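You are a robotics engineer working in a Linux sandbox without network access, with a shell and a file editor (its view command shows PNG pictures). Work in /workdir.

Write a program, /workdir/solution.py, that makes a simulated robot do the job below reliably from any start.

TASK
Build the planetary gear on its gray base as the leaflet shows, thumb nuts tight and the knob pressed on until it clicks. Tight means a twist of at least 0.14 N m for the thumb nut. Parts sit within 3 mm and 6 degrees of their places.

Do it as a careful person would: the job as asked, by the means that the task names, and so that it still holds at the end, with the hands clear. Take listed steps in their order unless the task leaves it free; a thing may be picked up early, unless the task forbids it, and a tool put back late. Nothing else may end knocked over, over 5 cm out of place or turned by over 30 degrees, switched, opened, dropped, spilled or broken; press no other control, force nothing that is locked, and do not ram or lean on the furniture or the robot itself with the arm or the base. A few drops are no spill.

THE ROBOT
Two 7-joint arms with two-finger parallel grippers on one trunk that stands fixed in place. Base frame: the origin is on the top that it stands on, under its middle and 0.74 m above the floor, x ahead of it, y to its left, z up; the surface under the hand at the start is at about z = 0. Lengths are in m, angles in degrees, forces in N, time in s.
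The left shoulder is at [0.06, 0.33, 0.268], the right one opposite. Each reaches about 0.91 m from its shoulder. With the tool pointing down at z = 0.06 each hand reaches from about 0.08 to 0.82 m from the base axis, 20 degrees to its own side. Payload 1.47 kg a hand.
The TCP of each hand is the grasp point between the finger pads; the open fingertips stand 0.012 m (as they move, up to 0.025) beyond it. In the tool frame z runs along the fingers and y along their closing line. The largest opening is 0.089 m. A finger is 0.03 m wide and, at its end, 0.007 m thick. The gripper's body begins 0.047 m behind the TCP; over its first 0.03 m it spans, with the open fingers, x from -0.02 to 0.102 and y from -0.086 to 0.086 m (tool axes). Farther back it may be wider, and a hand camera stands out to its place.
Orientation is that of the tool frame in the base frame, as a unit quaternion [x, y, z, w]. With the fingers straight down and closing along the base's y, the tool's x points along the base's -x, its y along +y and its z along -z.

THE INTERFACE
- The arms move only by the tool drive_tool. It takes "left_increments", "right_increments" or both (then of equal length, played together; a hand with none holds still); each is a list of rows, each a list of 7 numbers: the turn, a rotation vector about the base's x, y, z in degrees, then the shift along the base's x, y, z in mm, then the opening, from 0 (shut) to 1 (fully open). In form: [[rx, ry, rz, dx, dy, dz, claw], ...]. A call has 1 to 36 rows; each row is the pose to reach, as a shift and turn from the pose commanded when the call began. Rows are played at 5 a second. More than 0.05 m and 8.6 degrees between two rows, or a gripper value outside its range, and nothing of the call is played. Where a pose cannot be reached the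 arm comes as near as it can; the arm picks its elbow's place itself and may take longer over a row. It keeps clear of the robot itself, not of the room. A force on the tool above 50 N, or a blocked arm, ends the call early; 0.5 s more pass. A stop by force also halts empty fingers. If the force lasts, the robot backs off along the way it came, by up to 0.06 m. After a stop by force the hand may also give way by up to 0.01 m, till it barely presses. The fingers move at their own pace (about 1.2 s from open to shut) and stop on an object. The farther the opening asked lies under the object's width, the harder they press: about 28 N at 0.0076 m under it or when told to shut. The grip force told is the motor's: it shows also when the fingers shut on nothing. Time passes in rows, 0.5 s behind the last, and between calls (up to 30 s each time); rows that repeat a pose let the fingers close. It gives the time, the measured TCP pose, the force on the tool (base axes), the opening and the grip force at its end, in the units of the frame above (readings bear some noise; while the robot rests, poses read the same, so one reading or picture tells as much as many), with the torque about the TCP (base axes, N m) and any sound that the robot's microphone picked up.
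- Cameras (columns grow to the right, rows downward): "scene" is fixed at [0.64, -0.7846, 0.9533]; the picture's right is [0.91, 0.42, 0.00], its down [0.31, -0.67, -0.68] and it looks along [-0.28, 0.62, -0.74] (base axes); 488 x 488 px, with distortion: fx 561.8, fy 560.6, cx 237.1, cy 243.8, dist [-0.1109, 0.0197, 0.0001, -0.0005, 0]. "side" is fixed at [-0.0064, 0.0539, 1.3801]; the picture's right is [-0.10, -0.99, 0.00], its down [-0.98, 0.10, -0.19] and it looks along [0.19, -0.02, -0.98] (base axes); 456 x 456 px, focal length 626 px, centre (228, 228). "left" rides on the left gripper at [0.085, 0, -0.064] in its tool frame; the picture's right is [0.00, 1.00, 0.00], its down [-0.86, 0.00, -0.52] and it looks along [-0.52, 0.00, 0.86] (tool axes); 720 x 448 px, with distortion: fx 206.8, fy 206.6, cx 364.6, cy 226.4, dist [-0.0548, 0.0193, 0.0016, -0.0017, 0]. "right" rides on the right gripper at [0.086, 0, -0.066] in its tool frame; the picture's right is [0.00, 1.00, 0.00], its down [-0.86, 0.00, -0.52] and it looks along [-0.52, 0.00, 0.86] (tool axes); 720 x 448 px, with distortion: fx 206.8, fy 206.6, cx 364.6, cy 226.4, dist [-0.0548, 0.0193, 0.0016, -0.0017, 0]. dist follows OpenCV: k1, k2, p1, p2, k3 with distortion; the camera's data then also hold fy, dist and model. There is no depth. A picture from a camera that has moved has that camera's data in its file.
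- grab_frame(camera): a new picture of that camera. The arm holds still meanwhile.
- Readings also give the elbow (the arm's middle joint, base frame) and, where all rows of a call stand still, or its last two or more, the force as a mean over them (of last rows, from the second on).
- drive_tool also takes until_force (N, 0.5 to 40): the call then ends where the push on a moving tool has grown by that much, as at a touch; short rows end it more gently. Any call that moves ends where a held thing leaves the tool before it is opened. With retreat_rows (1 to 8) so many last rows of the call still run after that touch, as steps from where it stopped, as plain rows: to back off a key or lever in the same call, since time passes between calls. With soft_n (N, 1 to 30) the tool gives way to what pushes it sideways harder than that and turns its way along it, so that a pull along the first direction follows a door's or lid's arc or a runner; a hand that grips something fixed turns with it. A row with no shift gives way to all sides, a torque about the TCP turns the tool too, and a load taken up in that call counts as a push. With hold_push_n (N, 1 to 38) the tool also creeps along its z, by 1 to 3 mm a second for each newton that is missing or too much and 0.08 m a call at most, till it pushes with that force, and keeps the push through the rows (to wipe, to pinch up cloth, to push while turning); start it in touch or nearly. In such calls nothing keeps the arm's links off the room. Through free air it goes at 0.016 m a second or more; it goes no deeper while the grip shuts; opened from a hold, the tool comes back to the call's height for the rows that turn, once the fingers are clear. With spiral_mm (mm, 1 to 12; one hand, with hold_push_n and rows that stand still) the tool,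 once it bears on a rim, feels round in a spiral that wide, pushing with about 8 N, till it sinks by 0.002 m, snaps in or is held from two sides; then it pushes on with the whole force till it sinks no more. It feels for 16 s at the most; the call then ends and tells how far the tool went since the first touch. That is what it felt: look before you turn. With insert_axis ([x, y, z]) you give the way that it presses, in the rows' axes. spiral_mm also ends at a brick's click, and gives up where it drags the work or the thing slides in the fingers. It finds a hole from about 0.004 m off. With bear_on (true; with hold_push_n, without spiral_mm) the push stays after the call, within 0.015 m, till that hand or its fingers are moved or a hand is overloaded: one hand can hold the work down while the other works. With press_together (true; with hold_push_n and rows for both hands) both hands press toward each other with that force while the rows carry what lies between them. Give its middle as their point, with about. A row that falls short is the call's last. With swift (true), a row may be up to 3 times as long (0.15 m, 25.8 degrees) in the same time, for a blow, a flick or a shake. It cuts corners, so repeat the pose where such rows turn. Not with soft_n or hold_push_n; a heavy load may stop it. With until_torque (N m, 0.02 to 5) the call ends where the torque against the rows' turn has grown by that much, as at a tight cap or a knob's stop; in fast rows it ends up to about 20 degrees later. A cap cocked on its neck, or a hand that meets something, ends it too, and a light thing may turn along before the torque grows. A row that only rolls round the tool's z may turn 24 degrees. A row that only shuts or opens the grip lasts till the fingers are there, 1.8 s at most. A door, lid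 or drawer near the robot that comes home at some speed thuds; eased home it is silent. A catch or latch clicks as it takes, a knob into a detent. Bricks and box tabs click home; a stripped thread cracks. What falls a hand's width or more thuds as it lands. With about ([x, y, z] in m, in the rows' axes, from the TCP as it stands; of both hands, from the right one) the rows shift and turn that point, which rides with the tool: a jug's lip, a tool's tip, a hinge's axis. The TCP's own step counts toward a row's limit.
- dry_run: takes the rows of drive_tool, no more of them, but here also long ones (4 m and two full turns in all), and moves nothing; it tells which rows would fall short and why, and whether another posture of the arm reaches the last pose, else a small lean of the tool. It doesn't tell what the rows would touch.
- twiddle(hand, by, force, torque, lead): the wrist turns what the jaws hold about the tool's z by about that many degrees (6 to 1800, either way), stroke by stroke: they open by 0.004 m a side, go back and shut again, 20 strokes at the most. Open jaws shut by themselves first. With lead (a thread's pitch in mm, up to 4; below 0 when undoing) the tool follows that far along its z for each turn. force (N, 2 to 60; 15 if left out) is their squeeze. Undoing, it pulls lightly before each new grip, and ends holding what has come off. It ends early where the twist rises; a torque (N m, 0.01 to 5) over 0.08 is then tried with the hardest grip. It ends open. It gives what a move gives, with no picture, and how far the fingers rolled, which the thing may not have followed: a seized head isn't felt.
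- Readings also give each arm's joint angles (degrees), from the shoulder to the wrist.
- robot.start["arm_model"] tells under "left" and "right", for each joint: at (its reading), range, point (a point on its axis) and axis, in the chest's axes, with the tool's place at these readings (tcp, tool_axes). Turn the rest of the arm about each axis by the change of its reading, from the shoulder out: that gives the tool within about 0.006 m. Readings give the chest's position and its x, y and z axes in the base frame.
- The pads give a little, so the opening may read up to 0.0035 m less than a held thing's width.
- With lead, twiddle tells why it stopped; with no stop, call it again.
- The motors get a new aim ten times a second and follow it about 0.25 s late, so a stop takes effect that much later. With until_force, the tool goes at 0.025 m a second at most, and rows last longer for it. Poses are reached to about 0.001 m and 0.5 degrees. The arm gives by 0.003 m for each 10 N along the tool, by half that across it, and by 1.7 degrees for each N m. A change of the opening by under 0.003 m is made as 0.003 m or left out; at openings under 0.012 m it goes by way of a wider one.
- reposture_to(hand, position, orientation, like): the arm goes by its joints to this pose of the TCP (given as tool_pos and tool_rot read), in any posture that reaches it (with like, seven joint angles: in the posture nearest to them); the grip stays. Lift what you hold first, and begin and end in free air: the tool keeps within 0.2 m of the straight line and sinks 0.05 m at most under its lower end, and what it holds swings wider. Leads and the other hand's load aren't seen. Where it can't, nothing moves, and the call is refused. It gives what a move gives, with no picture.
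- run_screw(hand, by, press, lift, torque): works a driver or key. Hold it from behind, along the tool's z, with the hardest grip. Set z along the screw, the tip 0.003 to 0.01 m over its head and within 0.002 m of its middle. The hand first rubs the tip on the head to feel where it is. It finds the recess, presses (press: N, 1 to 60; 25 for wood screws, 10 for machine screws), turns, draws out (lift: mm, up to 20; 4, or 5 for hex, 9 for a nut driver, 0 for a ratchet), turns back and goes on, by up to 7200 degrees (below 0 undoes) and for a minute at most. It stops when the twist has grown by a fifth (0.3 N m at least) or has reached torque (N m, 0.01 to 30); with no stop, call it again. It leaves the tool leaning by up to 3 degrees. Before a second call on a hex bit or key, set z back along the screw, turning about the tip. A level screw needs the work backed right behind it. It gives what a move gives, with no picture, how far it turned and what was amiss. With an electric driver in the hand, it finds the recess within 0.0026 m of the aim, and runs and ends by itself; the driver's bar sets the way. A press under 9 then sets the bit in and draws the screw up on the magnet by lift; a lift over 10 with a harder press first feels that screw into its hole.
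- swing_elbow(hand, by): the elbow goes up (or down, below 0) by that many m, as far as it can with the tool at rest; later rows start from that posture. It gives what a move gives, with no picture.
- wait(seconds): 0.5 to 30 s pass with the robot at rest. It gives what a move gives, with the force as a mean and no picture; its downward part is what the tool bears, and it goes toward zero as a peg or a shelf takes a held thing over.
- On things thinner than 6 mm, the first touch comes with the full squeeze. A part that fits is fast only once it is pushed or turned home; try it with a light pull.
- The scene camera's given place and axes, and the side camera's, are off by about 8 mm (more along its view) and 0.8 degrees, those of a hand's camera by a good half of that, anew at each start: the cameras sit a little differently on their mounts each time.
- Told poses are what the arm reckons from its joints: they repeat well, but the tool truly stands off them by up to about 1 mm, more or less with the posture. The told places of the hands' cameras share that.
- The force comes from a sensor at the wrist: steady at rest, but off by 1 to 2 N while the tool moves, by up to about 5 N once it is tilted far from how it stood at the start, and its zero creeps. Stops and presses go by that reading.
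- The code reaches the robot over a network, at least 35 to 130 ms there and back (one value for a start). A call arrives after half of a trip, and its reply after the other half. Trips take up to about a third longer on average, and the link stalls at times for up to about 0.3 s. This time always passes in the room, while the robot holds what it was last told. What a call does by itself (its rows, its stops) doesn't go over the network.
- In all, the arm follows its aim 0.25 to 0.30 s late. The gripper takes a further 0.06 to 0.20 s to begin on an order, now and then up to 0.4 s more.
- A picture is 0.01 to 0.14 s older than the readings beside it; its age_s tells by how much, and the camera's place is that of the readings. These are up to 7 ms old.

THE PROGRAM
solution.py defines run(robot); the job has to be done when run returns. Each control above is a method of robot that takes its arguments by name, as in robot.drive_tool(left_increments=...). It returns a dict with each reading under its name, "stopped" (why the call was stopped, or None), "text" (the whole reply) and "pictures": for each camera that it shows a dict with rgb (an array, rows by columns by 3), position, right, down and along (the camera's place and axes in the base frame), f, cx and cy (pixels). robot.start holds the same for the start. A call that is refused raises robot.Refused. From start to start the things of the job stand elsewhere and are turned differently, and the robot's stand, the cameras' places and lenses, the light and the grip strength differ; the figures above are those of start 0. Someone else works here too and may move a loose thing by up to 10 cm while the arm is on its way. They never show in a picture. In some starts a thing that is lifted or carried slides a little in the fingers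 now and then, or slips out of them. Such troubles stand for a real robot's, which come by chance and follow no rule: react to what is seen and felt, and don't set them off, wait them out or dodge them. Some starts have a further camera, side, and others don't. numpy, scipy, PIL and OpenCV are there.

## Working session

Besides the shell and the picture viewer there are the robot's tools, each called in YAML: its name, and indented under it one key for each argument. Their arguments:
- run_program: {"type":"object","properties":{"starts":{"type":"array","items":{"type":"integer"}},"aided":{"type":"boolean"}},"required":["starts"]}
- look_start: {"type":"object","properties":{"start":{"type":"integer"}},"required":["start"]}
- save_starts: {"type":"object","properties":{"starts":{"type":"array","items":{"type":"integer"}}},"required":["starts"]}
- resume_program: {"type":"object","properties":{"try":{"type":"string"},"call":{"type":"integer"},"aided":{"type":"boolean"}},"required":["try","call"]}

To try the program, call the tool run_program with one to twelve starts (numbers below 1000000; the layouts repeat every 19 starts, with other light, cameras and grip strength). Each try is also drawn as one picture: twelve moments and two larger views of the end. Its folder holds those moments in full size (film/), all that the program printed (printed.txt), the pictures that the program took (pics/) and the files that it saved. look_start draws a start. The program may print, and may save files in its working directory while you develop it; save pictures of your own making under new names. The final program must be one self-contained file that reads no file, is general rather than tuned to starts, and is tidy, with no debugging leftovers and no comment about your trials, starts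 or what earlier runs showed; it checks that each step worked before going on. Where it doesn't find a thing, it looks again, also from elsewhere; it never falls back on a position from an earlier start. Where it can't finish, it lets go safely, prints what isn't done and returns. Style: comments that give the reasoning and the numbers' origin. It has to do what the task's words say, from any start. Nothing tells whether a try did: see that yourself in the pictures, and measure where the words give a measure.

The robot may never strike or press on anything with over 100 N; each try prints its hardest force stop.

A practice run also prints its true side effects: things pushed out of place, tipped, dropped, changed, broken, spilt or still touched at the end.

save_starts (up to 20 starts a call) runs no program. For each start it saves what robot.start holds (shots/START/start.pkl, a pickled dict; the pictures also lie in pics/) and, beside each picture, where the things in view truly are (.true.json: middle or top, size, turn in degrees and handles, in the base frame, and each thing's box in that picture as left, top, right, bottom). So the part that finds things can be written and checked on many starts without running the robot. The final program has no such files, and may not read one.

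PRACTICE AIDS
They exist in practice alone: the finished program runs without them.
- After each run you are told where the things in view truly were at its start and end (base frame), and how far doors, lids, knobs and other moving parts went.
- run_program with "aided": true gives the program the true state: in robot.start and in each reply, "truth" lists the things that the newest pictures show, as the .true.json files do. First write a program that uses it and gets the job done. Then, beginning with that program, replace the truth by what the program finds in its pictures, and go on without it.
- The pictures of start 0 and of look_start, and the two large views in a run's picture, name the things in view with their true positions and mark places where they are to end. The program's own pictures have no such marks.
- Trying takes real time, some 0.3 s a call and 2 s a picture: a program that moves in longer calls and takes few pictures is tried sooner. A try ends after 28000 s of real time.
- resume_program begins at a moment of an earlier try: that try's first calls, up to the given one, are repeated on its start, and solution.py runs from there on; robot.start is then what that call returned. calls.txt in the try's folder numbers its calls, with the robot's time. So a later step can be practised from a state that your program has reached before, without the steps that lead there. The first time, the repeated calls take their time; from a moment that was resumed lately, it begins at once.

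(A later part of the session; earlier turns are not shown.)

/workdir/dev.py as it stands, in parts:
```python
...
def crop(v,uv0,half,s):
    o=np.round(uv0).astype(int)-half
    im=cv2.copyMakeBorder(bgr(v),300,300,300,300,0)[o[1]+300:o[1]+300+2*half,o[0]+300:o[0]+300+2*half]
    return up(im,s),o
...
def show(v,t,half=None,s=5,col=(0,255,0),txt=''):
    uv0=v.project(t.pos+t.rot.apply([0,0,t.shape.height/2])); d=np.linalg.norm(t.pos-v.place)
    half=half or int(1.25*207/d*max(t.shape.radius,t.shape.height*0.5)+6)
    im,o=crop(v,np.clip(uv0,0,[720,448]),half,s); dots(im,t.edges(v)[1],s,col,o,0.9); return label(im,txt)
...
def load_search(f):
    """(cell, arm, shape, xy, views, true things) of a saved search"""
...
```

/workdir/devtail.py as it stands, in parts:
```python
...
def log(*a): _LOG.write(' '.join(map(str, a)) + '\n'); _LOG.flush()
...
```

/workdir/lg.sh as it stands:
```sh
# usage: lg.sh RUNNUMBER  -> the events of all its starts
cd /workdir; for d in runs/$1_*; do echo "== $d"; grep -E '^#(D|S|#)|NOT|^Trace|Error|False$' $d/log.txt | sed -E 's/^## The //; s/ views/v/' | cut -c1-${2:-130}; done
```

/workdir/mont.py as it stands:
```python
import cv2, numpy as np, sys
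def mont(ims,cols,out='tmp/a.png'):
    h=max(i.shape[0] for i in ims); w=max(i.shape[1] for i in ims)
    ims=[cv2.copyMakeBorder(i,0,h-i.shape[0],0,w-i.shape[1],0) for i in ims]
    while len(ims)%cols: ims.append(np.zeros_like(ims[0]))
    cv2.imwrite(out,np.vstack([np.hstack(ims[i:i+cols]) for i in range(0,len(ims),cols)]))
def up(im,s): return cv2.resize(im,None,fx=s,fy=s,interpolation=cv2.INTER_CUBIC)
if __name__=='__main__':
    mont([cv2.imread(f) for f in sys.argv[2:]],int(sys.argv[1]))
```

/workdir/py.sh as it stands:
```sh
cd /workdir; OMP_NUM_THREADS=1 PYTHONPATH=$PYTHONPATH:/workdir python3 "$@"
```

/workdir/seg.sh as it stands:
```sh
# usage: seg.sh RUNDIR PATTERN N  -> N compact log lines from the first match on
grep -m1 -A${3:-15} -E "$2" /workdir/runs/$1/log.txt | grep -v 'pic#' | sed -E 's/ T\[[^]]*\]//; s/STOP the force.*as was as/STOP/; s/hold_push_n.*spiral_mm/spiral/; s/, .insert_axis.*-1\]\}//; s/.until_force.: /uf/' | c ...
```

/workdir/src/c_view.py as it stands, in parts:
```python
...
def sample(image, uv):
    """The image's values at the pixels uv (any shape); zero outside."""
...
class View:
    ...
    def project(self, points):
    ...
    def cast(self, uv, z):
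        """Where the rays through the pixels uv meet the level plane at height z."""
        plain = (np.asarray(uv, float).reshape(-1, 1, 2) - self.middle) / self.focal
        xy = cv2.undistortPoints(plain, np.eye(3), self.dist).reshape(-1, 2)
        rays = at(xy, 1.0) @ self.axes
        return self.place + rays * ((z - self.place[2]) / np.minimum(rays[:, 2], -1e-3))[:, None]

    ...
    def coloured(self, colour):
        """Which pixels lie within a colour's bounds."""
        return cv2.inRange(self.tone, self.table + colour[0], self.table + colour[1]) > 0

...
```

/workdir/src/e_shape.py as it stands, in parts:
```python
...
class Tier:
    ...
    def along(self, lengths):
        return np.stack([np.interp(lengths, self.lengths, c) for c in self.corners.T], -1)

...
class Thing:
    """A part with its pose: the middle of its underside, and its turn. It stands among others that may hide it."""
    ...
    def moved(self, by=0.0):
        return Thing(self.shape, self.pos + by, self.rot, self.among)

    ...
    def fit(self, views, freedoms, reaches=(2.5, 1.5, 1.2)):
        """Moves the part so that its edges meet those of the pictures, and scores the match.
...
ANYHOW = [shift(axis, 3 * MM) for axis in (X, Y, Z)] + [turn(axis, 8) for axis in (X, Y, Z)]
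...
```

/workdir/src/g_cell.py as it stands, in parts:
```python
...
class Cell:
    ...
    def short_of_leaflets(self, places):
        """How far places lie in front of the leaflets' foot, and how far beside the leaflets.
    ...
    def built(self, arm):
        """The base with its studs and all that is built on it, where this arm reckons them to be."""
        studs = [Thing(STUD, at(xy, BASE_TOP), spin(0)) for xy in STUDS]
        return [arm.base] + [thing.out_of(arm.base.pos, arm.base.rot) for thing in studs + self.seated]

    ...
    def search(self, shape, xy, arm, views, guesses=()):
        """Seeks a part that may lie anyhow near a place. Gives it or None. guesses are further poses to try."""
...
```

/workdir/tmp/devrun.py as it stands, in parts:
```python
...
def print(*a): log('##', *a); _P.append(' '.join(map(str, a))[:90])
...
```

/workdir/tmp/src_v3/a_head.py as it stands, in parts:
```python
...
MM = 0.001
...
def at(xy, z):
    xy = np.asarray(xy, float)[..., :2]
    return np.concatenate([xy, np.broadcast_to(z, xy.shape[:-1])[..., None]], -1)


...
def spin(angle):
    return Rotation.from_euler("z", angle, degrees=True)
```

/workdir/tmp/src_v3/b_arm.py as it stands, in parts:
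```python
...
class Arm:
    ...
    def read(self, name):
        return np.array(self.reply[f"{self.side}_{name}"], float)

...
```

run_program:
  starts: [82,97,83,85,86,87]
  aided: true

```text
start 82: the program ran to its end; ended at 4515 s after 2068 calls; force stops 0; side effects: none; picture: runs/037_start82/film.png
truly, at the start (base frame, m): ball bearing middle [0.166, -0.012, 0.006], turned -12.0 degrees; planet pin middle [0.388, -0.101, 0.029], turned -89.0 degrees; flanged bushing middle [0.184, -0.194, 0.01], turned -141.0 degrees; planet gear middle [0.354, -0.367, 0.01], turned -10.0 degrees; tall spacer middle [0.459, -0.06, 0.013], turned 114.0 degrees; planet pin middle [0.389, -0.14, 0.029], turned -89.0 degrees; flanged bushing middle [0.516, -0.099, 0.01], turned -174.0 degrees; planet gear middle [0.163, -0.084, 0.01], turned -8.0 degrees; tall spacer middle [0.325, -0.116, 0.013], turned 112.0 degrees; planet pin middle [0.39, -0.18, 0.029], turned -89.0 degrees; flanged bushing middle [0.211, 0.119, 0.01], turned -154.0 degrees; planet gear middle [0.417, -0.368, 0.01], turned 6.0 degrees; tall spacer middle [0.473, -0.162, 0.013], turned -134.0 degrees; sun gear middle [0.161, -0.285, 0.032], turned -23.0 degrees; ring gear middle [0.236, 0.268, 0.009], turned 102.0 degrees; carrier plate middle [0.408, 0.311, 0.009], turned -141.0 degrees
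truly, at the end (base frame, m): ball bearing middle [0.315, 0.03, 0.017], turned 13.0 degrees; planet pin middle [0.298, 0.001, 0.029], turned -60.0 degrees; flanged bushing middle [0.298, 0.059, 0.028], turned -69.0 degrees; planet gear middle [0.299, 0.001, 0.032], turned 55.0 degrees; tall spacer middle [0.334, -0.003, 0.031], turned 121.0 degrees; planet pin middle [0.298, 0.059, 0.029], turned 3.0 degrees; flanged bushing middle [0.298, 0.001, 0.028], turned -167.0 degrees; planet gear middle [0.349, 0.03, 0.032], turned 5.0 degrees; tall spacer middle [0.277, 0.03, 0.031], turned 126.0 degrees; planet pin middle [0.349, 0.03, 0.029], turned -116.0 degrees; flanged bushing middle [0.349, 0.03, 0.028], turned -169.0 degrees; planet gear middle [0.299, 0.059, 0.032], turned 75.0 degrees; tall spacer middle [0.334, 0.063, 0.031], turned -161.0 degrees; sun gear middle [0.315, 0.03, 0.044], turned -8.0 degrees; ring gear middle [0.316, 0.03, 0.027], turned 96.0 degrees; carrier plate middle [0.31, 0.026, 0.082], turned 144.0 degrees
The sun gear: it slipped out of the fingers.
The ring gear: it slipped out of the fingers.
The ring gear: it slipped out of the fingers.
The carrier: it slipped out of the fingers.
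Stopped: the carrier could not be built in. Not done: carrier, thumb nut, thumb nut, thumb

start 97: the program ran to its end; ended at 3747 s after 1630 calls; force stops 0; side effects: none; picture: runs/037_start97/film.png
truly, at the start (base frame, m): ball bearing middle [0.45, 0.216, 0.006], turned -40.0 degrees; planet pin middle [0.387, 0.13, 0.029], turned -90.0 degrees; flanged bushing middle [0.471, 0.404, 0.01], turned 0.0 degrees; planet gear middle [0.362, -0.067, 0.01], turned 18.0 degrees; tall spacer middle [0.536, -0.066, 0.013], turned 81.0 degrees; planet pin middle [0.387, 0.09, 0.029], turned -90.0 degrees; flanged bushing middle [0.195, 0.035, 0.01], turned -80.0 degrees; planet gear middle [0.485, 0.003, 0.01], turned -11.0 degrees; tall spacer middle [0.452, 0.458, 0.013], turned 2.0 degrees; planet pin middle [0.387, 0.05, 0.029], turned -90.0 degrees; flanged bushing middle [0.317, 0.122, 0.01], turned -2.0 degrees; planet gear middle [0.131, 0.262, 0.01], turned -162.0 degrees; tall spacer middle [0.231, 0.069, 0.013], turned 155.0 degrees; sun gear middle [0.246, 0.151, 0.032], turned 35.0 degrees; ring gear middle [0.169, 0.506, 0.009], turned -135.0 degrees; carrier plate middle [0.342, 0.541, 0.009], turned -105.0 degrees
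truly, at the end (base frame, m): ball bearing middle [0.315, 0.28, 0.017], turned 25.0 degrees; planet pin middle [0.298, 0.251, 0.029], turned -97.0 degrees; flanged bushing middle [0.349, 0.28, 0.028], turned -72.0 degrees; planet gear middle [0.297, 0.31, 0.032], turned 44.0 degrees; tall spacer middle [0.334, 0.313, 0.031], turned 80.0 degrees; planet pin middle [0.298, 0.31, 0.029], turned -25.0 degrees; flanged bushing middle [0.298, 0.251, 0.028], turned -41.0 degrees; planet gear middle [0.349, 0.28, 0.032], turned -45.0 degrees; tall spacer middle [0.277, 0.28, 0.031], turned -49.0 degrees; planet pin middle [0.349, 0.28, 0.029], turned -136.0 degrees; planet gear middle [0.298, 0.251, 0.032], turned -119.0 degrees; tall spacer middle [0.334, 0.247, 0.031], turned 161.0 degrees; sun gear middle [0.323, 0.28, 0.046], turned -149.0 degrees; ring gear middle [0.315, 0.281, 0.027], turned 163.0 degrees; carrier plate middle [0.482, 0.557, 0.009], turned 15.0 degrees; thumb nut middle [0.531, 0.21, 0.011], turned 87.0 degrees
The ring gear: it slipped out of the fingers.
The ring gear: the fingers didn't get down beside it.
The spacer: it slipped out of the fingers.
The carrier: it slipped out of the fingers.
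The carrier: it is no longer where it was seen.
Stopped: the carrier could not be built in. Not done: carrier, thumb nut, thumb nut, thumb

start 83: the program ran to its end; ended at 1548 s after 633 calls; force stops 0; side effects: none; picture: runs/037_start83/film.png
truly, at the start (base frame, m): ball bearing middle [0.58, -0.167, 0.006], turned -31.0 degrees; planet pin middle [0.452, 0.034, 0.029], turned -110.0 degrees; flanged bushing middle [0.14, 0.182, 0.01], turned -12.0 degrees; planet gear middle [0.159, 0.096, 0.01], turned 145.0 degrees; tall spacer middle [0.139, -0.016, 0.013], turned -69.0 degrees; planet pin middle [0.438, -0.004, 0.029], turned -110.0 degrees; flanged bushing middle [0.484, 0.314, 0.01], turned -107.0 degrees; planet gear middle [0.25, -0.05, 0.01], turned 120.0 degrees; tall spacer middle [0.413, -0.233, 0.013], turned 175.0 degrees; planet pin middle [0.424, -0.041, 0.029], turned -110.0 degrees; flanged bushing middle [0.509, 0.114, 0.01], turned -43.0 degrees; planet gear middle [0.247, 0.038, 0.01], turned -48.0 degrees; tall spacer middle [0.431, -0.183, 0.013], turned -176.0 degrees; sun gear middle [0.287, -0.167, 0.032], turned -80.0 degrees; ring gear middle [0.238, 0.384, 0.009], turned -13.0 degrees; carrier plate middle [0.484, 0.415, 0.009], turned 31.0 degrees
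truly, at the end (base frame, m): ball bearing middle [0.314, 0.18, 0.017], turned 45.0 degrees; planet pin middle [0.298, 0.209, 0.029], turned 22.0 degrees; flanged bushing middle [0.349, 0.18, 0.028], turned -15.0 degrees; planet gear middle [0.298, 0.151, 0.032], turned 170.0 degrees; tall spacer middle [0.334, 0.213, 0.031], turned 31.0 degrees; planet pin middle [0.298, 0.151, 0.029], turned -104.0 degrees; flanged bushing middle [0.298, 0.209, 0.028], turned -102.0 degrees; planet gear middle [0.298, 0.209, 0.032], turned 170.0 degrees; tall spacer middle [0.277, 0.18, 0.031], turned -135.0 degrees; planet pin middle [0.348, 0.18, 0.029], turned -149.0 degrees; flanged bushing middle [0.298, 0.151, 0.028], turned -27.0 degrees; planet gear middle [0.349, 0.181, 0.032], turned -20.0 degrees; tall spacer middle [0.333, 0.147, 0.031], turned -130.0 degrees; sun gear middle [0.314, 0.181, 0.044], turned -3.0 degrees; ring gear middle [0.315, 0.181, 0.027], turned -51.0 degrees; carrier plate middle [0.316, 0.178, 0.052], turned 30.0 degrees
The pin: it slipped out of the fingers.
The planet gear: it is no longer where it was seen.
The sun gear: it slipped out of the fingers.
The spacer: the base seems to have moved.
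The spacer: it slipped out of the fingers.
The planetary gear is built.

start 85: the program ran to its end; ended at 1599 s after 784 calls; force stops 0; side effects: none; picture: runs/037_start85/film.png
truly, at the start (base frame, m): ball bearing middle [0.3, 0.102, 0.006], turned -54.0 degrees; planet pin middle [0.432, 0.245, 0.029], turned -90.0 degrees; flanged bushing middle [0.499, 0.439, 0.01], turned -105.0 degrees; planet gear middle [0.179, 0.376, 0.01], turned 38.0 degrees; tall spacer middle [0.461, 0.362, 0.013], turned 92.0 degrees; planet pin middle [0.432, 0.205, 0.029], turned -90.0 degrees; flanged bushing middle [0.212, 0.066, 0.01], turned -104.0 degrees; planet gear middle [0.192, 0.227, 0.01], turned -92.0 degrees; tall spacer middle [0.495, 0.476, 0.013], turned -13.0 degrees; planet pin middle [0.433, 0.165, 0.029], turned -90.0 degrees; flanged bushing middle [0.516, 0.11, 0.01], turned -77.0 degrees; planet gear middle [0.209, 0.008, 0.01], turned -18.0 degrees; tall spacer middle [0.364, 0.182, 0.013], turned -90.0 degrees; sun gear middle [0.325, 0.049, 0.032], turned -13.0 degrees; ring gear middle [0.111, 0.53, 0.009], turned -52.0 degrees; carrier plate middle [0.489, 0.628, 0.009], turned -130.0 degrees
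truly, at the end (base frame, m): ball bearing middle [0.315, 0.38, 0.017], turned 7.0 degrees; planet pin middle [0.298, 0.35, 0.029], turned -105.0 degrees; flanged bushing middle [0.298, 0.35, 0.028], turned -164.0 degrees; planet gear middle [0.297, 0.409, 0.032], turned 25.0 degrees; tall spacer middle [0.461, 0.362, 0.013], turned 92.0 degrees; planet pin middle [0.298, 0.409, 0.029], turned -41.0 degrees; planet gear middle [0.298, 0.35, 0.032], turned -52.0 degrees; tall spacer middle [0.495, 0.476, 0.013], turned -13.0 degrees; planet pin middle [0.349, 0.38, 0.029], turned 35.0 degrees; flanged bushing middle [0.349, 0.38, 0.028], turned 22.0 degrees; planet gear middle [0.349, 0.38, 0.032], turned 123.0 degrees; tall spacer middle [0.364, 0.182, 0.013], turned -90.0 degrees; sun gear middle [0.315, 0.38, 0.044], turned 31.0 degrees; ring gear middle [0.259, 0.419, 0.03], turned -117.0 degrees; carrier plate middle [0.489, 0.628, 0.009], turned -130.0 degrees; thumb nut middle [0.245, 0.234, 0.011], turned -158.0 degrees
The sun gear: it slipped out of the fingers.
The ring gear: it slipped out of the fingers.
The ring gear: the fingers didn't close on it.
The ring gear: it slipped out of the fingers.
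The ring gear: it slipped out of the fingers.
Stopped: the ring gear could not be built in. Not done: ring gear, spacer, spacer, spacer,

start 86: the program ran to its end; ended at 1434 s after 614 calls; force stops 0; side effects: none; picture: runs/037_start86/film.png
truly, at the start (base frame, m): ball bearing middle [0.479, -0.084, 0.006], turned -148.0 degrees; planet pin middle [0.37, -0.023, 0.029], turned -78.0 degrees; flanged bushing middle [0.307, -0.062, 0.01], turned -76.0 degrees; planet gear middle [0.45, 0.155, 0.01], turned 82.0 degrees; tall spacer middle [0.271, -0.123, 0.013], turned -125.0 degrees; planet pin middle [0.378, -0.063, 0.029], turned -78.0 degrees; flanged bushing middle [0.521, 0.028, 0.01], turned -17.0 degrees; planet gear middle [0.151, 0.03, 0.01], turned -107.0 degrees; tall spacer middle [0.285, -0.23, 0.013], turned -165.0 degrees; planet pin middle [0.386, -0.102, 0.029], turned -78.0 degrees; flanged bushing middle [0.212, 0.017, 0.01], turned -157.0 degrees; planet gear middle [0.218, -0.139, 0.01], turned 164.0 degrees; tall spacer middle [0.607, -0.142, 0.013], turned -94.0 degrees; sun gear middle [0.44, -0.247, 0.032], turned 138.0 degrees; ring gear middle [0.299, 0.434, 0.009], turned -50.0 degrees; carrier plate middle [0.483, 0.469, 0.009], turned 130.0 degrees
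truly, at the end (base frame, m): ball bearing middle [0.314, 0.181, 0.017], turned 166.0 degrees; planet pin middle [0.298, 0.151, 0.029], turned -58.0 degrees; planet gear middle [0.348, 0.181, 0.032], turned 49.0 degrees; tall spacer middle [0.334, 0.147, 0.031], turned -94.0 degrees; planet pin middle [0.298, 0.209, 0.029], turned 0.0 degrees; flanged bushing middle [0.298, 0.151, 0.028], turned 11.0 degrees; planet gear middle [0.298, 0.151, 0.032], turned -117.0 degrees; tall spacer middle [0.334, 0.213, 0.031], turned -61.0 degrees; planet pin middle [0.348, 0.181, 0.029], turned -117.0 degrees; planet gear middle [0.298, 0.209, 0.032], turned -118.0 degrees; tall spacer middle [0.277, 0.18, 0.031], turned -54.0 degrees; sun gear middle [0.314, 0.18, 0.044], turned 178.0 degrees; ring gear middle [0.314, 0.18, 0.027], turned -127.0 degrees; carrier plate middle [0.316, 0.177, 0.052], turned 30.0 degrees; thumb nut middle [0.334, 0.213, 0.061], turned -56.0 degrees; thumb nut middle [0.334, 0.148, 0.061], turned 49.0 degrees
The sun gear: it slipped out of the fingers.
The carrier: it slipped out of the fingers.
The planetary gear is built.

start 87: the program ran to its end; ended at 1626 s after 785 calls; force stops 0; side effects: none; picture: runs/037_start87/film.png
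truly, at the start (base frame, m): ball bearing middle [0.521, -0.15, 0.006], turned 134.0 degrees; planet pin middle [0.393, 0.02, 0.029], turned -86.0 degrees; flanged bushing middle [0.53, -0.004, 0.01], turned 89.0 degrees; planet gear middle [0.305, -0.081, 0.01], turned 88.0 degrees; tall spacer middle [0.324, 0.032, 0.013], turned -160.0 degrees; planet pin middle [0.396, -0.02, 0.029], turned -86.0 degrees; flanged bushing middle [0.542, 0.152, 0.01], turned 11.0 degrees; planet gear middle [0.468, -0.054, 0.01], turned -71.0 degrees; tall spacer middle [0.306, -0.168, 0.013], turned 69.0 degrees; planet pin middle [0.399, -0.06, 0.029], turned -86.0 degrees; flanged bushing middle [0.111, -0.087, 0.01], turned 7.0 degrees; planet gear middle [0.178, 0.125, 0.01], turned 149.0 degrees; tall spacer middle [0.174, -0.155, 0.013], turned 127.0 degrees; sun gear middle [0.218, -0.037, 0.032], turned -172.0 degrees; ring gear middle [0.184, 0.464, 0.009], turned -96.0 degrees; carrier plate middle [0.378, 0.466, 0.009], turned -104.0 degrees
truly, at the end (base frame, m): ball bearing middle [0.315, 0.181, 0.017], turned -61.0 degrees; planet pin middle [0.298, 0.152, 0.029], turned -77.0 degrees; flanged bushing middle [0.298, 0.21, 0.028], turned 141.0 degrees; planet gear middle [0.298, 0.211, 0.032], turned 145.0 degrees; tall spacer middle [0.334, 0.148, 0.031], turned -147.0 degrees; flanged bushing middle [0.298, 0.152, 0.028], turned 153.0 degrees; planet gear middle [0.298, 0.152, 0.032], turned -72.0 degrees; tall spacer middle [0.334, 0.214, 0.031], turned 174.0 degrees; planet pin middle [0.349, 0.181, 0.029], turned -119.0 degrees; flanged bushing middle [0.349, 0.181, 0.028], turned 23.0 degrees; planet gear middle [0.348, 0.181, 0.032], turned 142.0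 degrees; tall spacer middle [0.277, 0.181, 0.031], turned 171.0 degrees; sun gear middle [0.315, 0.181, 0.044], turned -152.0 degrees; ring gear middle [0.315, 0.181, 0.027], turned 111.0 degrees; carrier plate middle [0.316, 0.185, 0.052], turned 150.0 degrees; thumb nut middle [0.334, 0.148, 0.061], turned 175.0 degrees
The sun gear: it slipped out of the fingers.
The spacer: it is no longer where it was seen.
The carrier: it slipped out of the fingers.
The planetary gear is built.
```

```bash
cd /workdir; for s in 82 97 85; do echo == $s; grep -E '^#(D|S|#)|NOT|^Trace|Error|False$' runs/037_start$s/log.txt | sed -E 's/^## The //; s/ views/v/; s/ yaw [-0-9]+ tilt/ t/' | cut -c1-110 | awk '/^#S/{n++; if(n>3) next} !/^#S/{n=0} {print}' | head -32; done
```

```text
== 82
#D sun gear low [317.5 31.3 104.7]
sun gear: it slipped out of the fingers.
#S sun  pic 80 at [317 31] 4v 7s [314.3 28.3 42.8] tilt 0 m0.52 TRUE [0.7 1.7 1.2] t 0
#D ring gear table [279.7 304.4 160.6]
ring gear: it slipped out of the fingers.
#S ring pic 86 at [294 185] 4v 1s [253.0 246.9 9.0] tilt 0 m0.63 TRUE [-0.0 2.1 -0.0] t 0
ring gear: it slipped out of the fingers.
#S ring pic 92 at [283 296] 4v 1s [252.9 245.5 9.0] tilt 0 m0.59 TRUE [0.1 1.5 -0.0] t 0
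#D carrier low [314.6 28.1 129.6]
carrier: it slipped out of the fingers.
#S carr pic 125 at [315 28] 4v 21s [313.2 27.5 62.6] tilt 6 m0.27 TRUE [-3.2 -1.5 19.4] t 35
#S carr pic 142 at [315 28] 4v 21s [313.4 27.5 61.7] tilt 4 m0.27 TRUE [-3.4 -1.5 20.3] t 35
#S carr pic 146 at [185 -382] 4v 1s None
## Stopped: the carrier could not be built in. Not done: carrier, thumb nut, thumb nut, thumb nut, knob
== 97
bearing: it slipped out of the fingers.
#S bear pic 35 at [316 278] 4v 1s [314.4 279.1 19.1] tilt 15 m0.80 TRUE [0.6 0.9 -0.1] t 18
planet gear: it slipped out of the fingers.
#S plan pic 75 at [363 -69] 4v 4s [365.6 -65.0 10.0] tilt 0 m0.67 TRUE [1.4 1.0 -0.0] t 0
#D sun gear near [276.7 208.6 159.9]
sun gear: it slipped out of the fingers.
#S sun  pic 92 at [305 262] 4v 56s [313.3 278.5 42.2] tilt 1 m0.23 TRUE [-59.3 -205.5 -29.2] t 106
#S sun  pic 109 at [314 279] 4v 52s [314.3 279.1 42.9] tilt 2 m0.20 TRUE [-60.3 -206.1 -29.9] t 106
#S sun  pic 113 at [500 -131] 4v 8s [524.4 -213.5 13.2] tilt 107 m0.15 TRUE [-270.4 286.5 -0.2] t 106
#D ring gear over [319.8 221.7 160.1]
ring gear: it slipped out of the fingers.
#S ring pic 154 at [320 222] 4v 5s [315.5 278.4 34.0] tilt 6 m0.61 TRUE [0.5 0.6 0.0] t 6
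ring gear: the fingers didn't get down beside it.
#S ring pic 159 at [315 278] 4v 5s [314.9 279.8 27.4] tilt 0 m0.60 TRUE [0.1 1.2 -0.4] t 0
spacer: it slipped out of the fingers.
#S spac pic 165 at [535 -66] 4v 1s [534.8 -67.1 13.0] tilt 0 m0.84 TRUE [1.2 1.1 -0.0] t 0
#D carrier low [313.7 278.6 129.1]
carrier: it slipped out of the fingers.
#S carr pic 185 at [314 279] 4v 32s [315.2 278.7 74.3] tilt 1 m0.28 TRUE [1.8 1.3 -6.3] t 6
#S carr pic 202 at [314 279] 4v 38s [315.2 278.7 74.0] tilt 1 m0.26 TRUE [1.8 1.3 -6.0] t 6
#S carr pic 206 at [500 -131] 4v 1s None
carrier: it is no longer where it was seen.
#S carr pic 239 at [315 279] 4v 38s [315.4 279.9 66.5] tilt 4 m0.28 TRUE [1.6 0.1 1.5] t 6
#S carr pic 256 at [314 279] 4v 40s [315.5 278.8 74.5] tilt 3 m0.28 TRUE [1.5 1.2 -6.5] t 6
#S carr pic 260 at [500 -131] 4v 1s None
## Stopped: the carrier could not be built in. Not done: carrier, thumb nut, thumb nut, thumb nut, knob
== 85
bearing: it slipped out of the fingers.
#S bear pic 33 at [301 103] 4v 1s [285.7 95.0 5.5] tilt 0 m0.72 TRUE [-0.7 -1.0 0.5] t 0
#D bearing over [315.0 381.4 160.1]
bearing: it slipped out of the fingers.
#S bear pic 39 at [315 381] 4v 1s [315.8 380.7 19.0] tilt 17 m0.67 TRUE [-1.8 -0.7 -0.0] t 19
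#D sun gear low [315.3 380.5 100.1]
sun gear: it slipped out of the fingers.
#S sun  pic 91 at [316 381] 4v 7s [316.1 381.4 43.1] tilt 0 m0.49 TRUE [-1.1 -1.4 0.9] t 0
#D ring gear near [262.2 379.0 159.4]
ring gear: it slipped out of the fingers.
#S ring pic 97 at [306 338] 4v 17s [258.4 425.2 35.0] tilt 12 m0.20 TRUE [0.6 -3.2 -5.0] t 19
#S ring pic 114 at [316 381] 4v 16s [262.2 423.9 31.0] tilt 11 m0.17 TRUE [-3.2 -1.9 -1.0] t 19
#S ring pic 118 at [630 31] 4v 1s None
ring gear: the fingers didn't close on it.
#S ring pic 192 at [259 425] 4v 16s [259.2 423.8 34.4] tilt 14 m0.27 TRUE [0.8 -2.8 -4.4] t 19
#S ring pic 209 at [316 381] 4v 15s [263.1 422.6 31.0] tilt 11 m0.14 TRUE [-3.1 -1.6 -1.0] t 19
#S ring pic 213 at [630 31] 4v 1s None
ring gear: it slipped out of the fingers.
#S ring pic 246 at [248 484] 4v 13s [259.0 423.6 35.4] tilt 14 m0.28 TRUE [-0.0 -3.6 -5.4] t 19
#S ring pic 250 at [259 424] 4v 13s [258.7 422.2 34.1] tilt 15 m0.28 TRUE [0.3 -2.2 -4.1] t 19
#S ring pic 267 at [316 381] 4v 16s [258.7 422.5 34.5] tilt 14 m0.28 TRUE [0.3 -2.5 -4.5] t 19
ring gear: it slipped out of the fingers.
#S ring pic 276 at [265 482] 4v 16s [259.0 421.8 33.0] tilt 15 m0.32 TRUE [-0.0 -2.8 -3.0] t 19
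## Stopped: the ring gear could not be built in. Not done: ring gear, spacer, spacer, spacer, carrier, thumb n
```

```bash
cd /workdir && cat > tmp/t39.py <<'EOF'
import os,sys; os.chdir('/workdir'); sys.path.insert(0,'.')
from dev import *
# usage: t39.py run/searchNNN ...  -> the four views round the true part (or the search's place)
rows=[]
for a in sys.argv[1:]:
    c,arm,sh,xy,V,T=load_search('runs/%s.pkl'%a)
    p=np.array(min(T,key=lambda t:np.hypot(*(t['centre'][:2]-xy)))['centre']) if T else at(xy,0.03)
    rows.append(np.hstack([cv2.resize(crop(v,v.project(p),110,1)[0],(340,340),interpolation=cv2.INTER_CUBIC) for v in (V*2)[:4]]))
cv2.imwrite('tmp/a.png',np.vstack(rows))
EOF
for s in 82 97 85; do ls runs/037_start$s | grep search | tr '\n' ' ' | sed 's/search//g; s/.pkl//g' | cut -c1-100; echo; done
```

```text
080 086 092 125 142 146 150 154 158 162 166 170 174 178 182 186 190 194 198 215 219 223 227 231 235 

035 075 092 109 113 117 121 125 129 133 138 154 159 165 185 202 206 210 214 218 222 226 230 234 239 

033 039 091 097 114 118 122 126 130 134 138 142 146 150 154 158 162 166 170 187 192 209 213 217 221 
```

```bash
cd /workdir && sh py.sh tmp/t39.py 037_start82/search125 037_start97/search185 037_start85/search097
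```

```text
(no output)
```

View /workdir/tmp/a.png

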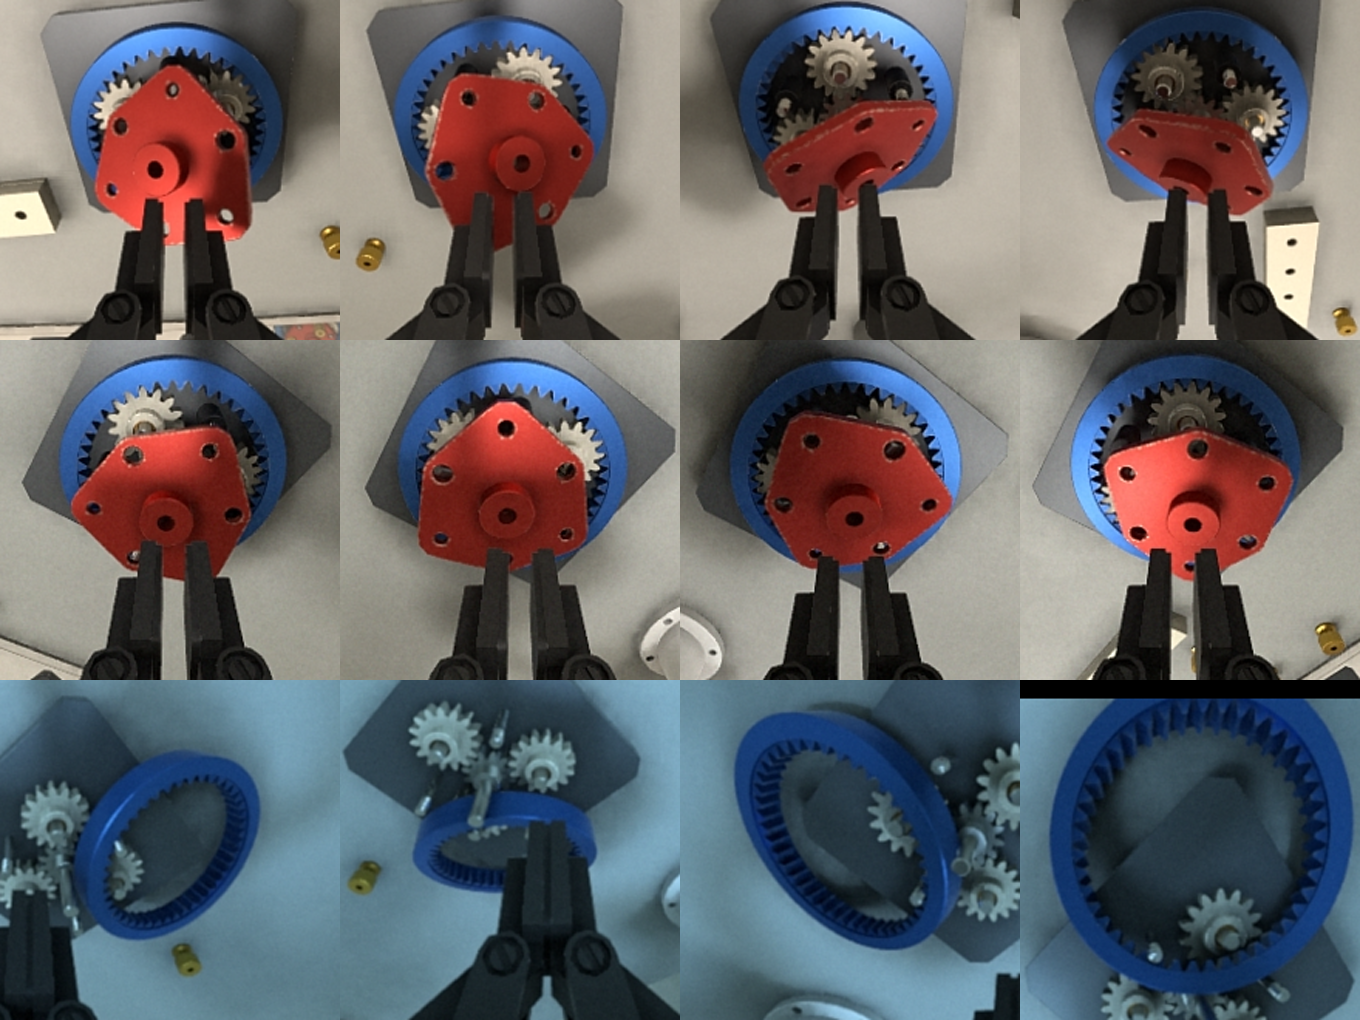

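```bash
cd /workdir && cat > tmp/t40.py <<'EOF'
import glob,re,numpy as np,collections
C=collections.Counter(); n=0
for d in sorted(glob.glob('/workdir/runs/0[3-9]*_*')):
    try: L=open(d+'/log.txt').read().split('\n')
    except: continue
    b=[l for l in L if l.startswith('#B start')]
    if not b: continue
    B=np.array([float(x) for x in re.search(r'\[(\S+) (\S+)',b[0]).groups()]); n+=sum(l.startswith('#F') for l in L)
    for i,l in enumerate(L):
        if 'slipped out' in l and not any(x.startswith('#D') for x in L[i-3:i]):
            p=[x for x in L[i-6:i] if re.match(r'\s*\d+ (driv|repo)',x)]
            m=re.search(r'(driv|repo) . \d+ \[(\S+) (\S+) (\S+)\]',p[-1]); xy=np.array([float(m[2]),float(m[3])])
            over=np.linalg.norm(xy-B)<80
            C[(m[1],'over' if over else 'away','high' if float(m[4])>150 else 'low')]+=1
print(n,'takes',C)
EOF
python3 tmp/t40.py; awk '/^#F carrier/{n++} n>=3{print}' runs/037_start97/log.txt | grep -v 'pic#' | grep -vE 'repo .* 1(39|40|49|50)\.[0-9]\]|dry every' | sed -E "s/ T\[[^]]*\]//; s/STOP the force.*as was as/STOP/; s/.until_force.: /uf/; s/\[\('head.*//" | cut -c1-125 | head -24
```

```text
667 takes Counter({('driv', 'away', 'low'): 14, ('driv', 'over', 'low'): 3, ('repo', 'away', 'high'): 2, ('driv', 'away', 'high'): 2, ('repo', 'over', 'high'): 1})
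#F carrier car[318 280]31
1471 driv l 3585 [319.2 278.0 119.3] y169.3 F[0.5 -0.2 1.5] g40.0 {uf5}  
1473 driv l 3588 [319.5 277.4 92.5] y168.5 F[0.5 -0.3 1.4] g40.0 {uf4}  
1474 driv l 3590 [319.5 277.4 92.6] y168.5 F[0.3 -0.2 1.8] g25.3   
1475 driv l 3592 [319.3 277.2 112.4] y168.5 F[0.4 -0.2 0.4] g25.3 {uf9}  
1476 driv l 3593 [319.2 277.3 160.2] y168.5 F[0.2 -0.3 0.2] g25.3   
1477 repo l 3596 [314.3 279.5 160.1] y50.6 F[0.3 -0.3 0.2] g25.3   
1478 driv l 3597 [313.6 279.9 138.4] y50.1 F[0.4 -0.2 0.2] g25.3   
#H carr pic 606 [-0.0 -0.0 0.2] m0.09 [-0.3 0.0 -6.8] m0.21 took [0.0 0.0 0.0] TRUE [0.3 1.2 -7.1] yaw 36 tilt 6
#B 0.4 m0.50 True
1480 driv l 3600 [314.3 279.2 112.2] y50.4 F[0.2 -0.3 0.4] g25.3 {uf4}  
1481 driv l 3602 [314.0 279.4 98.5] y50.4 F[0.5 -0.3 0.4] g25.3 {uf8} STOP 
#H carr pic 607 [0.1 -0.0 0.3] m0.16 [-0.0 -0.1 -8.2] m0.29 took [0.0 0.0 0.0] TRUE [1.0 2.6 -6.2] yaw 35 tilt 3
1483 driv l 3604 [314.6 278.9 102.4] y50.4 F[0.2 -0.3 0.2] g25.3   
1484 driv l 3605 [313.4 279.9 100.9] y50.4 F[0.2 -0.4 0.4] g25.3   
1485 driv l 3606 [315.5 279.3 97.1] y50.4 F[1.0 -0.3 0.8] g25.3 {uf8} STOP 
#H carr pic 608 [-0.1 0.0 0.2] m0.15 [-0.2 -0.0 -7.9] m0.29 took [0.0 0.0 0.0] TRUE [0.5 2.6 -5.8] yaw 35 tilt 3
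1487 driv l 3608 [314.2 279.3 99.6] y50.4 F[0.3 -0.5 0.2] g25.3   
1488 driv l 3609 [313.3 279.6 99.5] y49.9 F[0.3 -0.3 0.1] g25.3   
1489 driv l 3610 [315.1 279.5 96.5] y49.9 F[1.8 -0.6 1.8] g25.3 {uf8} STOP 
#H carr pic 609 [0.0 -0.0 -0.1] m0.13 [-0.3 -0.0 -7.7] m0.28 took [0.0 0.0 0.0] TRUE [0.7 2.5 -5.2] yaw 36 tilt 3
1491 driv l 3612 [313.7 279.5 99.6] y50.4 F[0.4 -0.4 0.2] g25.3   
1492 driv l 3613 [313.5 279.6 98.4] y50.4 F[0.3 -0.4 0.4] g25.3   
1493 driv l 3614 [315.2 280.2 96.0] y50.4 F[-0.2 -0.4 1.8] g25.3 {uf8} STOP 
```

```bash
cd /workdir && cat >> src/e_shape.py <<'EOF'


def by_colour(shape, views, allowed):
    """Rough poses of the ring or the carrier, however they lie: each is the only thing of its colour.

    Their rims have to lie on that colour in every picture. Poses are drawn at random, each time
    round the best of the last draw, till they do.
    """
    distances, middles = [], []
    for view in views:
        patch = cv2.morphologyEx(np.uint8(view.coloured(shape.colour)), cv2.MORPH_OPEN, np.ones((3, 3)))
        distances.append(np.minimum(cv2.distanceTransform(1 - patch, cv2.DIST_L2, 3), 30) + 1)
        distances[-1] *= view.clear
        places = view.cast(np.argwhere(patch * view.clear)[::5, ::-1], 35 * MM) if patch.any() else np.zeros((0, 3))
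        middles += list(places[allowed(places)])
    rims = np.concatenate([at(t.along(np.linspace(0, t.lengths[-1], 24, endpoint=False)), z)
                           for t in shape.tiers for z in (t.low, t.high)])
    random, found = np.random.default_rng(0), []
    for yaw in np.arange(0, 120, 30) if len(middles) > 200 else ():
        mean, spread = np.r_[np.mean(middles, 0), 0, 0, yaw], np.array([20 * MM] * 3 + [15, 15, 15])
        for _ in range(30):
            poses = mean + spread * random.normal(size=(150, 6))
            rots = Rotation.from_rotvec(at(poses[:, 3:5], 0.0), degrees=True) * spin(poses[:, 5:])
            points = poses[:, None, :3] + rims @ rots.as_matrix().transpose(0, 2, 1)
            far = np.concatenate([sample(distance, view.project(points)) for view, distance in zip(views, distances)], 1)
            best = np.argsort(np.where(far > 0, far, 2.5).mean(1))[:15]     # a hidden point counts as a near miss
            mean, spread = poses[best].mean(0), 0.6 * spread + 0.4 * poses[best].std(0)
        found.append(Thing(shape, poses[best[0], :3], rots[best[0]]))
    return found
EOF
cat > tmp/t41.py <<'EOF'
import os,sys; os.chdir('/workdir'); sys.path.insert(0,'.')
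from dev import *
ims=[]
for a in ['037_start82/search125','037_start97/search185','037_start85/search097','037_start85/search209','036_start66/search135','036_start66/search153','037_start97/search154']:
    c,arm,sh,xy,V,T=load_search('runs/%s.pkl'%a); t0=time.time()
    known=c.things+c.built(arm)
    F=by_colour(sh,V,lambda p:(np.linalg.norm(p[:,:2]-xy,axis=1)<0.2)&(c.short_of_leaflets(p)[0]>0))
    o='%s %.1fs true t%d '%(a[-17:],time.time()-t0,T[0]['tilt']); G=[]
    for t in F:
        t.among=known; g=t.moved().fit(V,ANYHOW,(6,4,3,2,1.5,1.2)); G.append(g)
        o+='| e%.0f t%.0f -> e%.0f t%.0f m%.2f '%(np.linalg.norm(t.middle-T[0]['centre'])*1e3,t.tilt,np.linalg.norm(g.middle-T[0]['centre'])*1e3,g.tilt,g.merit)
    print(o)
    g=max(G,key=lambda g:g.merit)
    ims+=[cv2.resize(show(v,g,half=110,s=2),(300,300),interpolation=cv2.INTER_AREA) for v in V[:1]]
cv2.imwrite('tmp/a.png',np.vstack([np.hstack(ims[:4]),np.hstack(ims[3:7])]))
EOF
sh py.sh tmp/t41.py
```

```text
start82/search125 0.3s true t35 | e11 t59 -> e4 t56 m0.19 | e11 t59 -> e4 t56 m0.19 | e22 t75 -> e22 t74 m0.12 | e7 t42 -> e4 t34 m0.53 
start97/search185 0.3s true t6 | e16 t77 -> e16 t76 m0.10 | e19 t75 -> e20 t75 m0.12 | e25 t99 -> e23 t100 m0.11 | e20 t83 -> e21 t85 m0.13 
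start85/search097 0.2s true t19 | e6 t22 -> e2 t19 m0.56 | e5 t22 -> e2 t19 m0.56 | e6 t22 -> e2 t19 m0.56 | e6 t22 -> e2 t19 m0.56 
start85/search209 0.2s true t19 | e4 t23 -> e2 t20 m0.55 | e5 t23 -> e2 t20 m0.55 | e5 t23 -> e2 t20 m0.45 | e5 t23 -> e2 t20 m0.55 
start66/search135 0.3s true t18 | e14 t46 -> e11 t48 m0.11 | e16 t41 -> e11 t37 m0.12 | e33 t57 -> e29 t54 m0.09 | e14 t46 -> e11 t48 m0.12 
start66/search153 0.3s true t18 | e14 t57 -> e10 t56 m0.10 | e14 t57 -> e10 t56 m0.10 | e14 t79 -> e14 t80 m0.12 | e12 t77 -> e10 t79 m0.12 
start97/search154 0.2s true t6 | e3 t4 -> e1 t6 m0.55 | e3 t5 -> e1 t6 m0.55 | e3 t5 -> e1 t6 m0.55 | e3 t5 -> e1 t6 m0.55 
```

View /workdir/tmp/a.png

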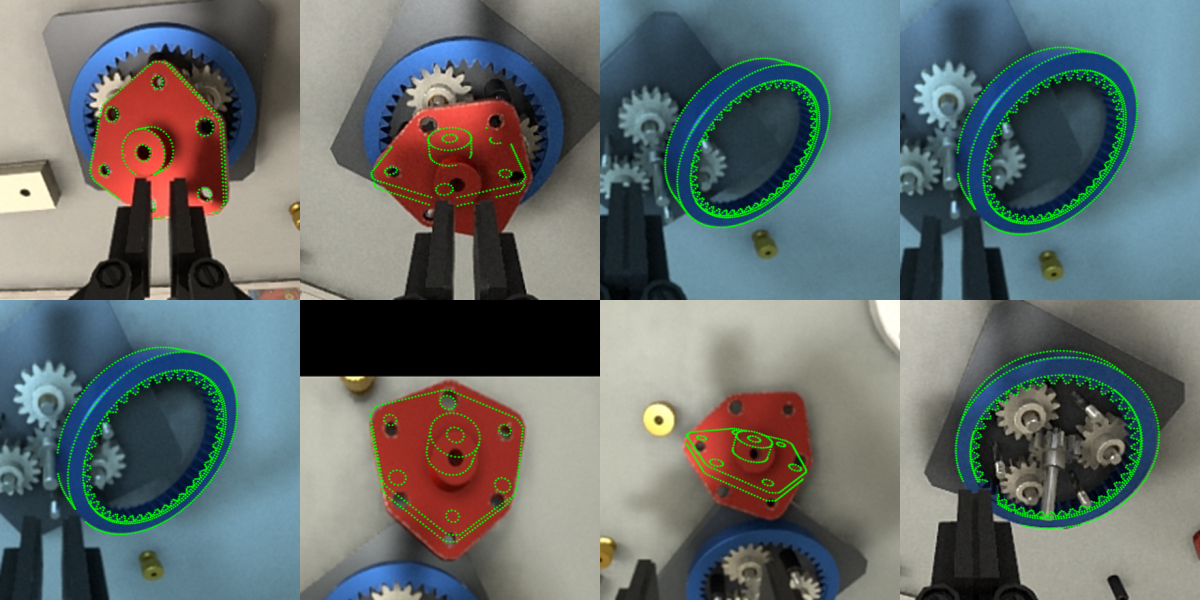

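```bash
cd /workdir && python3 - <<'EOF'
s=open('src/e_shape.py').read()
s=s[:s.index("def by_colour")]+'''def by_colour(shape, views, allowed):
    """Rough poses of the ring or the carrier, however they lie: each is the only thing of its colour.

    In every picture their outer rims have to lie on that colour, and near where it ends. Poses are
    drawn at random, each time round the best of the last draw, till they do.
    """
    misses, middles = [], []
    for view in views:
        patch = cv2.morphologyEx(np.uint8(view.coloured(shape.colour)), cv2.MORPH_OPEN, np.ones((3, 3)))
        patch = cv2.morphologyEx(patch, cv2.MORPH_CLOSE, np.ones((15, 15)))     # over the carrier's holes
        outside, inside = (cv2.distanceTransform(side, cv2.DIST_L2, 3) for side in (1 - patch, patch))
        misses.append((np.minimum(outside + 0.5 * inside, 30) - 3) * view.clear)    # a hidden point counts as 3 pixels off
        if (patch * view.clear).any():
            places = view.cast(np.argwhere(patch * view.clear)[::5, ::-1], 35 * MM)
            middles += list(places[allowed(places)])
    tier, random, found = shape.tiers[0], np.random.default_rng(0), []
    outline = tier.along(np.linspace(0, tier.lengths[-1], 30, endpoint=False))
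    rims = np.r_[at(outline, tier.low), at(outline, tier.high)]
    for yaw in np.arange(0, 120, 15) if len(middles) > 200 else ():
        mean, spread = np.r_[np.mean(middles, 0), 0, 0, yaw], np.array([20 * MM] * 3 + [12] * 3)
        for _ in range(30):
            poses = mean + spread * random.normal(size=(150, 6))
            rots = Rotation.from_rotvec(at(poses[:, 3:5], 0.0), degrees=True) * spin(poses[:, 5:])
            points = poses[:, None, :3] + rims @ rots.as_matrix().transpose(0, 2, 1)
            best = np.argsort(sum(sample(miss, view.project(points)).sum(1) for view, miss in zip(views, misses)))[:15]
            mean, spread = poses[best].mean(0), 0.6 * spread + 0.4 * poses[best].std(0)
        found.append(Thing(shape, poses[best[0], :3], rots[best[0]]))
    return found
'''
open('src/e_shape.py','w').write(s)
EOF
sed -i "s/o+='| e%.0f t%.0f -> e%.0f t%.0f m%.2f '%(np.linalg.norm(t.middle-T\[0\]\['centre'\])\*1e3,t.tilt,/o+='|e%.0f t%.0f m%.2f '%(/" tmp/t41.py; sh py.sh tmp/t41.py
```

```text
start82/search125 0.4s true t35 |e4 t34 m0.53 |e4 t34 m0.53 |e4 t34 m0.53 |e4 t34 m0.53 |e4 t34 m0.53 |e4 t34 m0.53 |e4 t34 m0.53 |e4 t34 m0.53 
start97/search185 0.4s true t6 |e3 t6 m0.55 |e3 t6 m0.55 |e3 t6 m0.55 |e3 t6 m0.55 |e3 t6 m0.55 |e3 t6 m0.55 |e3 t6 m0.55 |e3 t6 m0.55 
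start85/search097 0.4s true t19 |e2 t19 m0.56 |e2 t19 m0.56 |e2 t19 m0.56 |e2 t19 m0.56 |e2 t19 m0.56 |e2 t19 m0.56 |e14 t19 m0.20 |e2 t19 m0.56 
start85/search209 0.4s true t19 |e2 t20 m0.55 |e2 t20 m0.55 |e2 t20 m0.55 |e2 t20 m0.55 |e2 t20 m0.55 |e2 t20 m0.55 |e2 t20 m0.55 |e2 t20 m0.55 
start66/search135 0.4s true t18 |e4 t17 m0.60 |e4 t17 m0.60 |e4 t17 m0.60 |e4 t17 m0.60 |e4 t17 m0.59 |e4 t17 m0.59 |e4 t17 m0.60 |e4 t17 m0.59 
start66/search153 0.4s true t18 |e4 t17 m0.60 |e4 t17 m0.60 |e4 t17 m0.60 |e4 t17 m0.60 |e4 t17 m0.60 |e4 t17 m0.60 |e4 t17 m0.60 |e4 t17 m0.60 
start97/search154 0.4s true t6 |e1 t6 m0.55 |e1 t6 m0.55 |e1 t6 m0.55 |e1 t6 m0.55 |e1 t6 m0.55 |e1 t6 m0.55 |e1 t6 m0.55 |e1 t6 m0.55 
```

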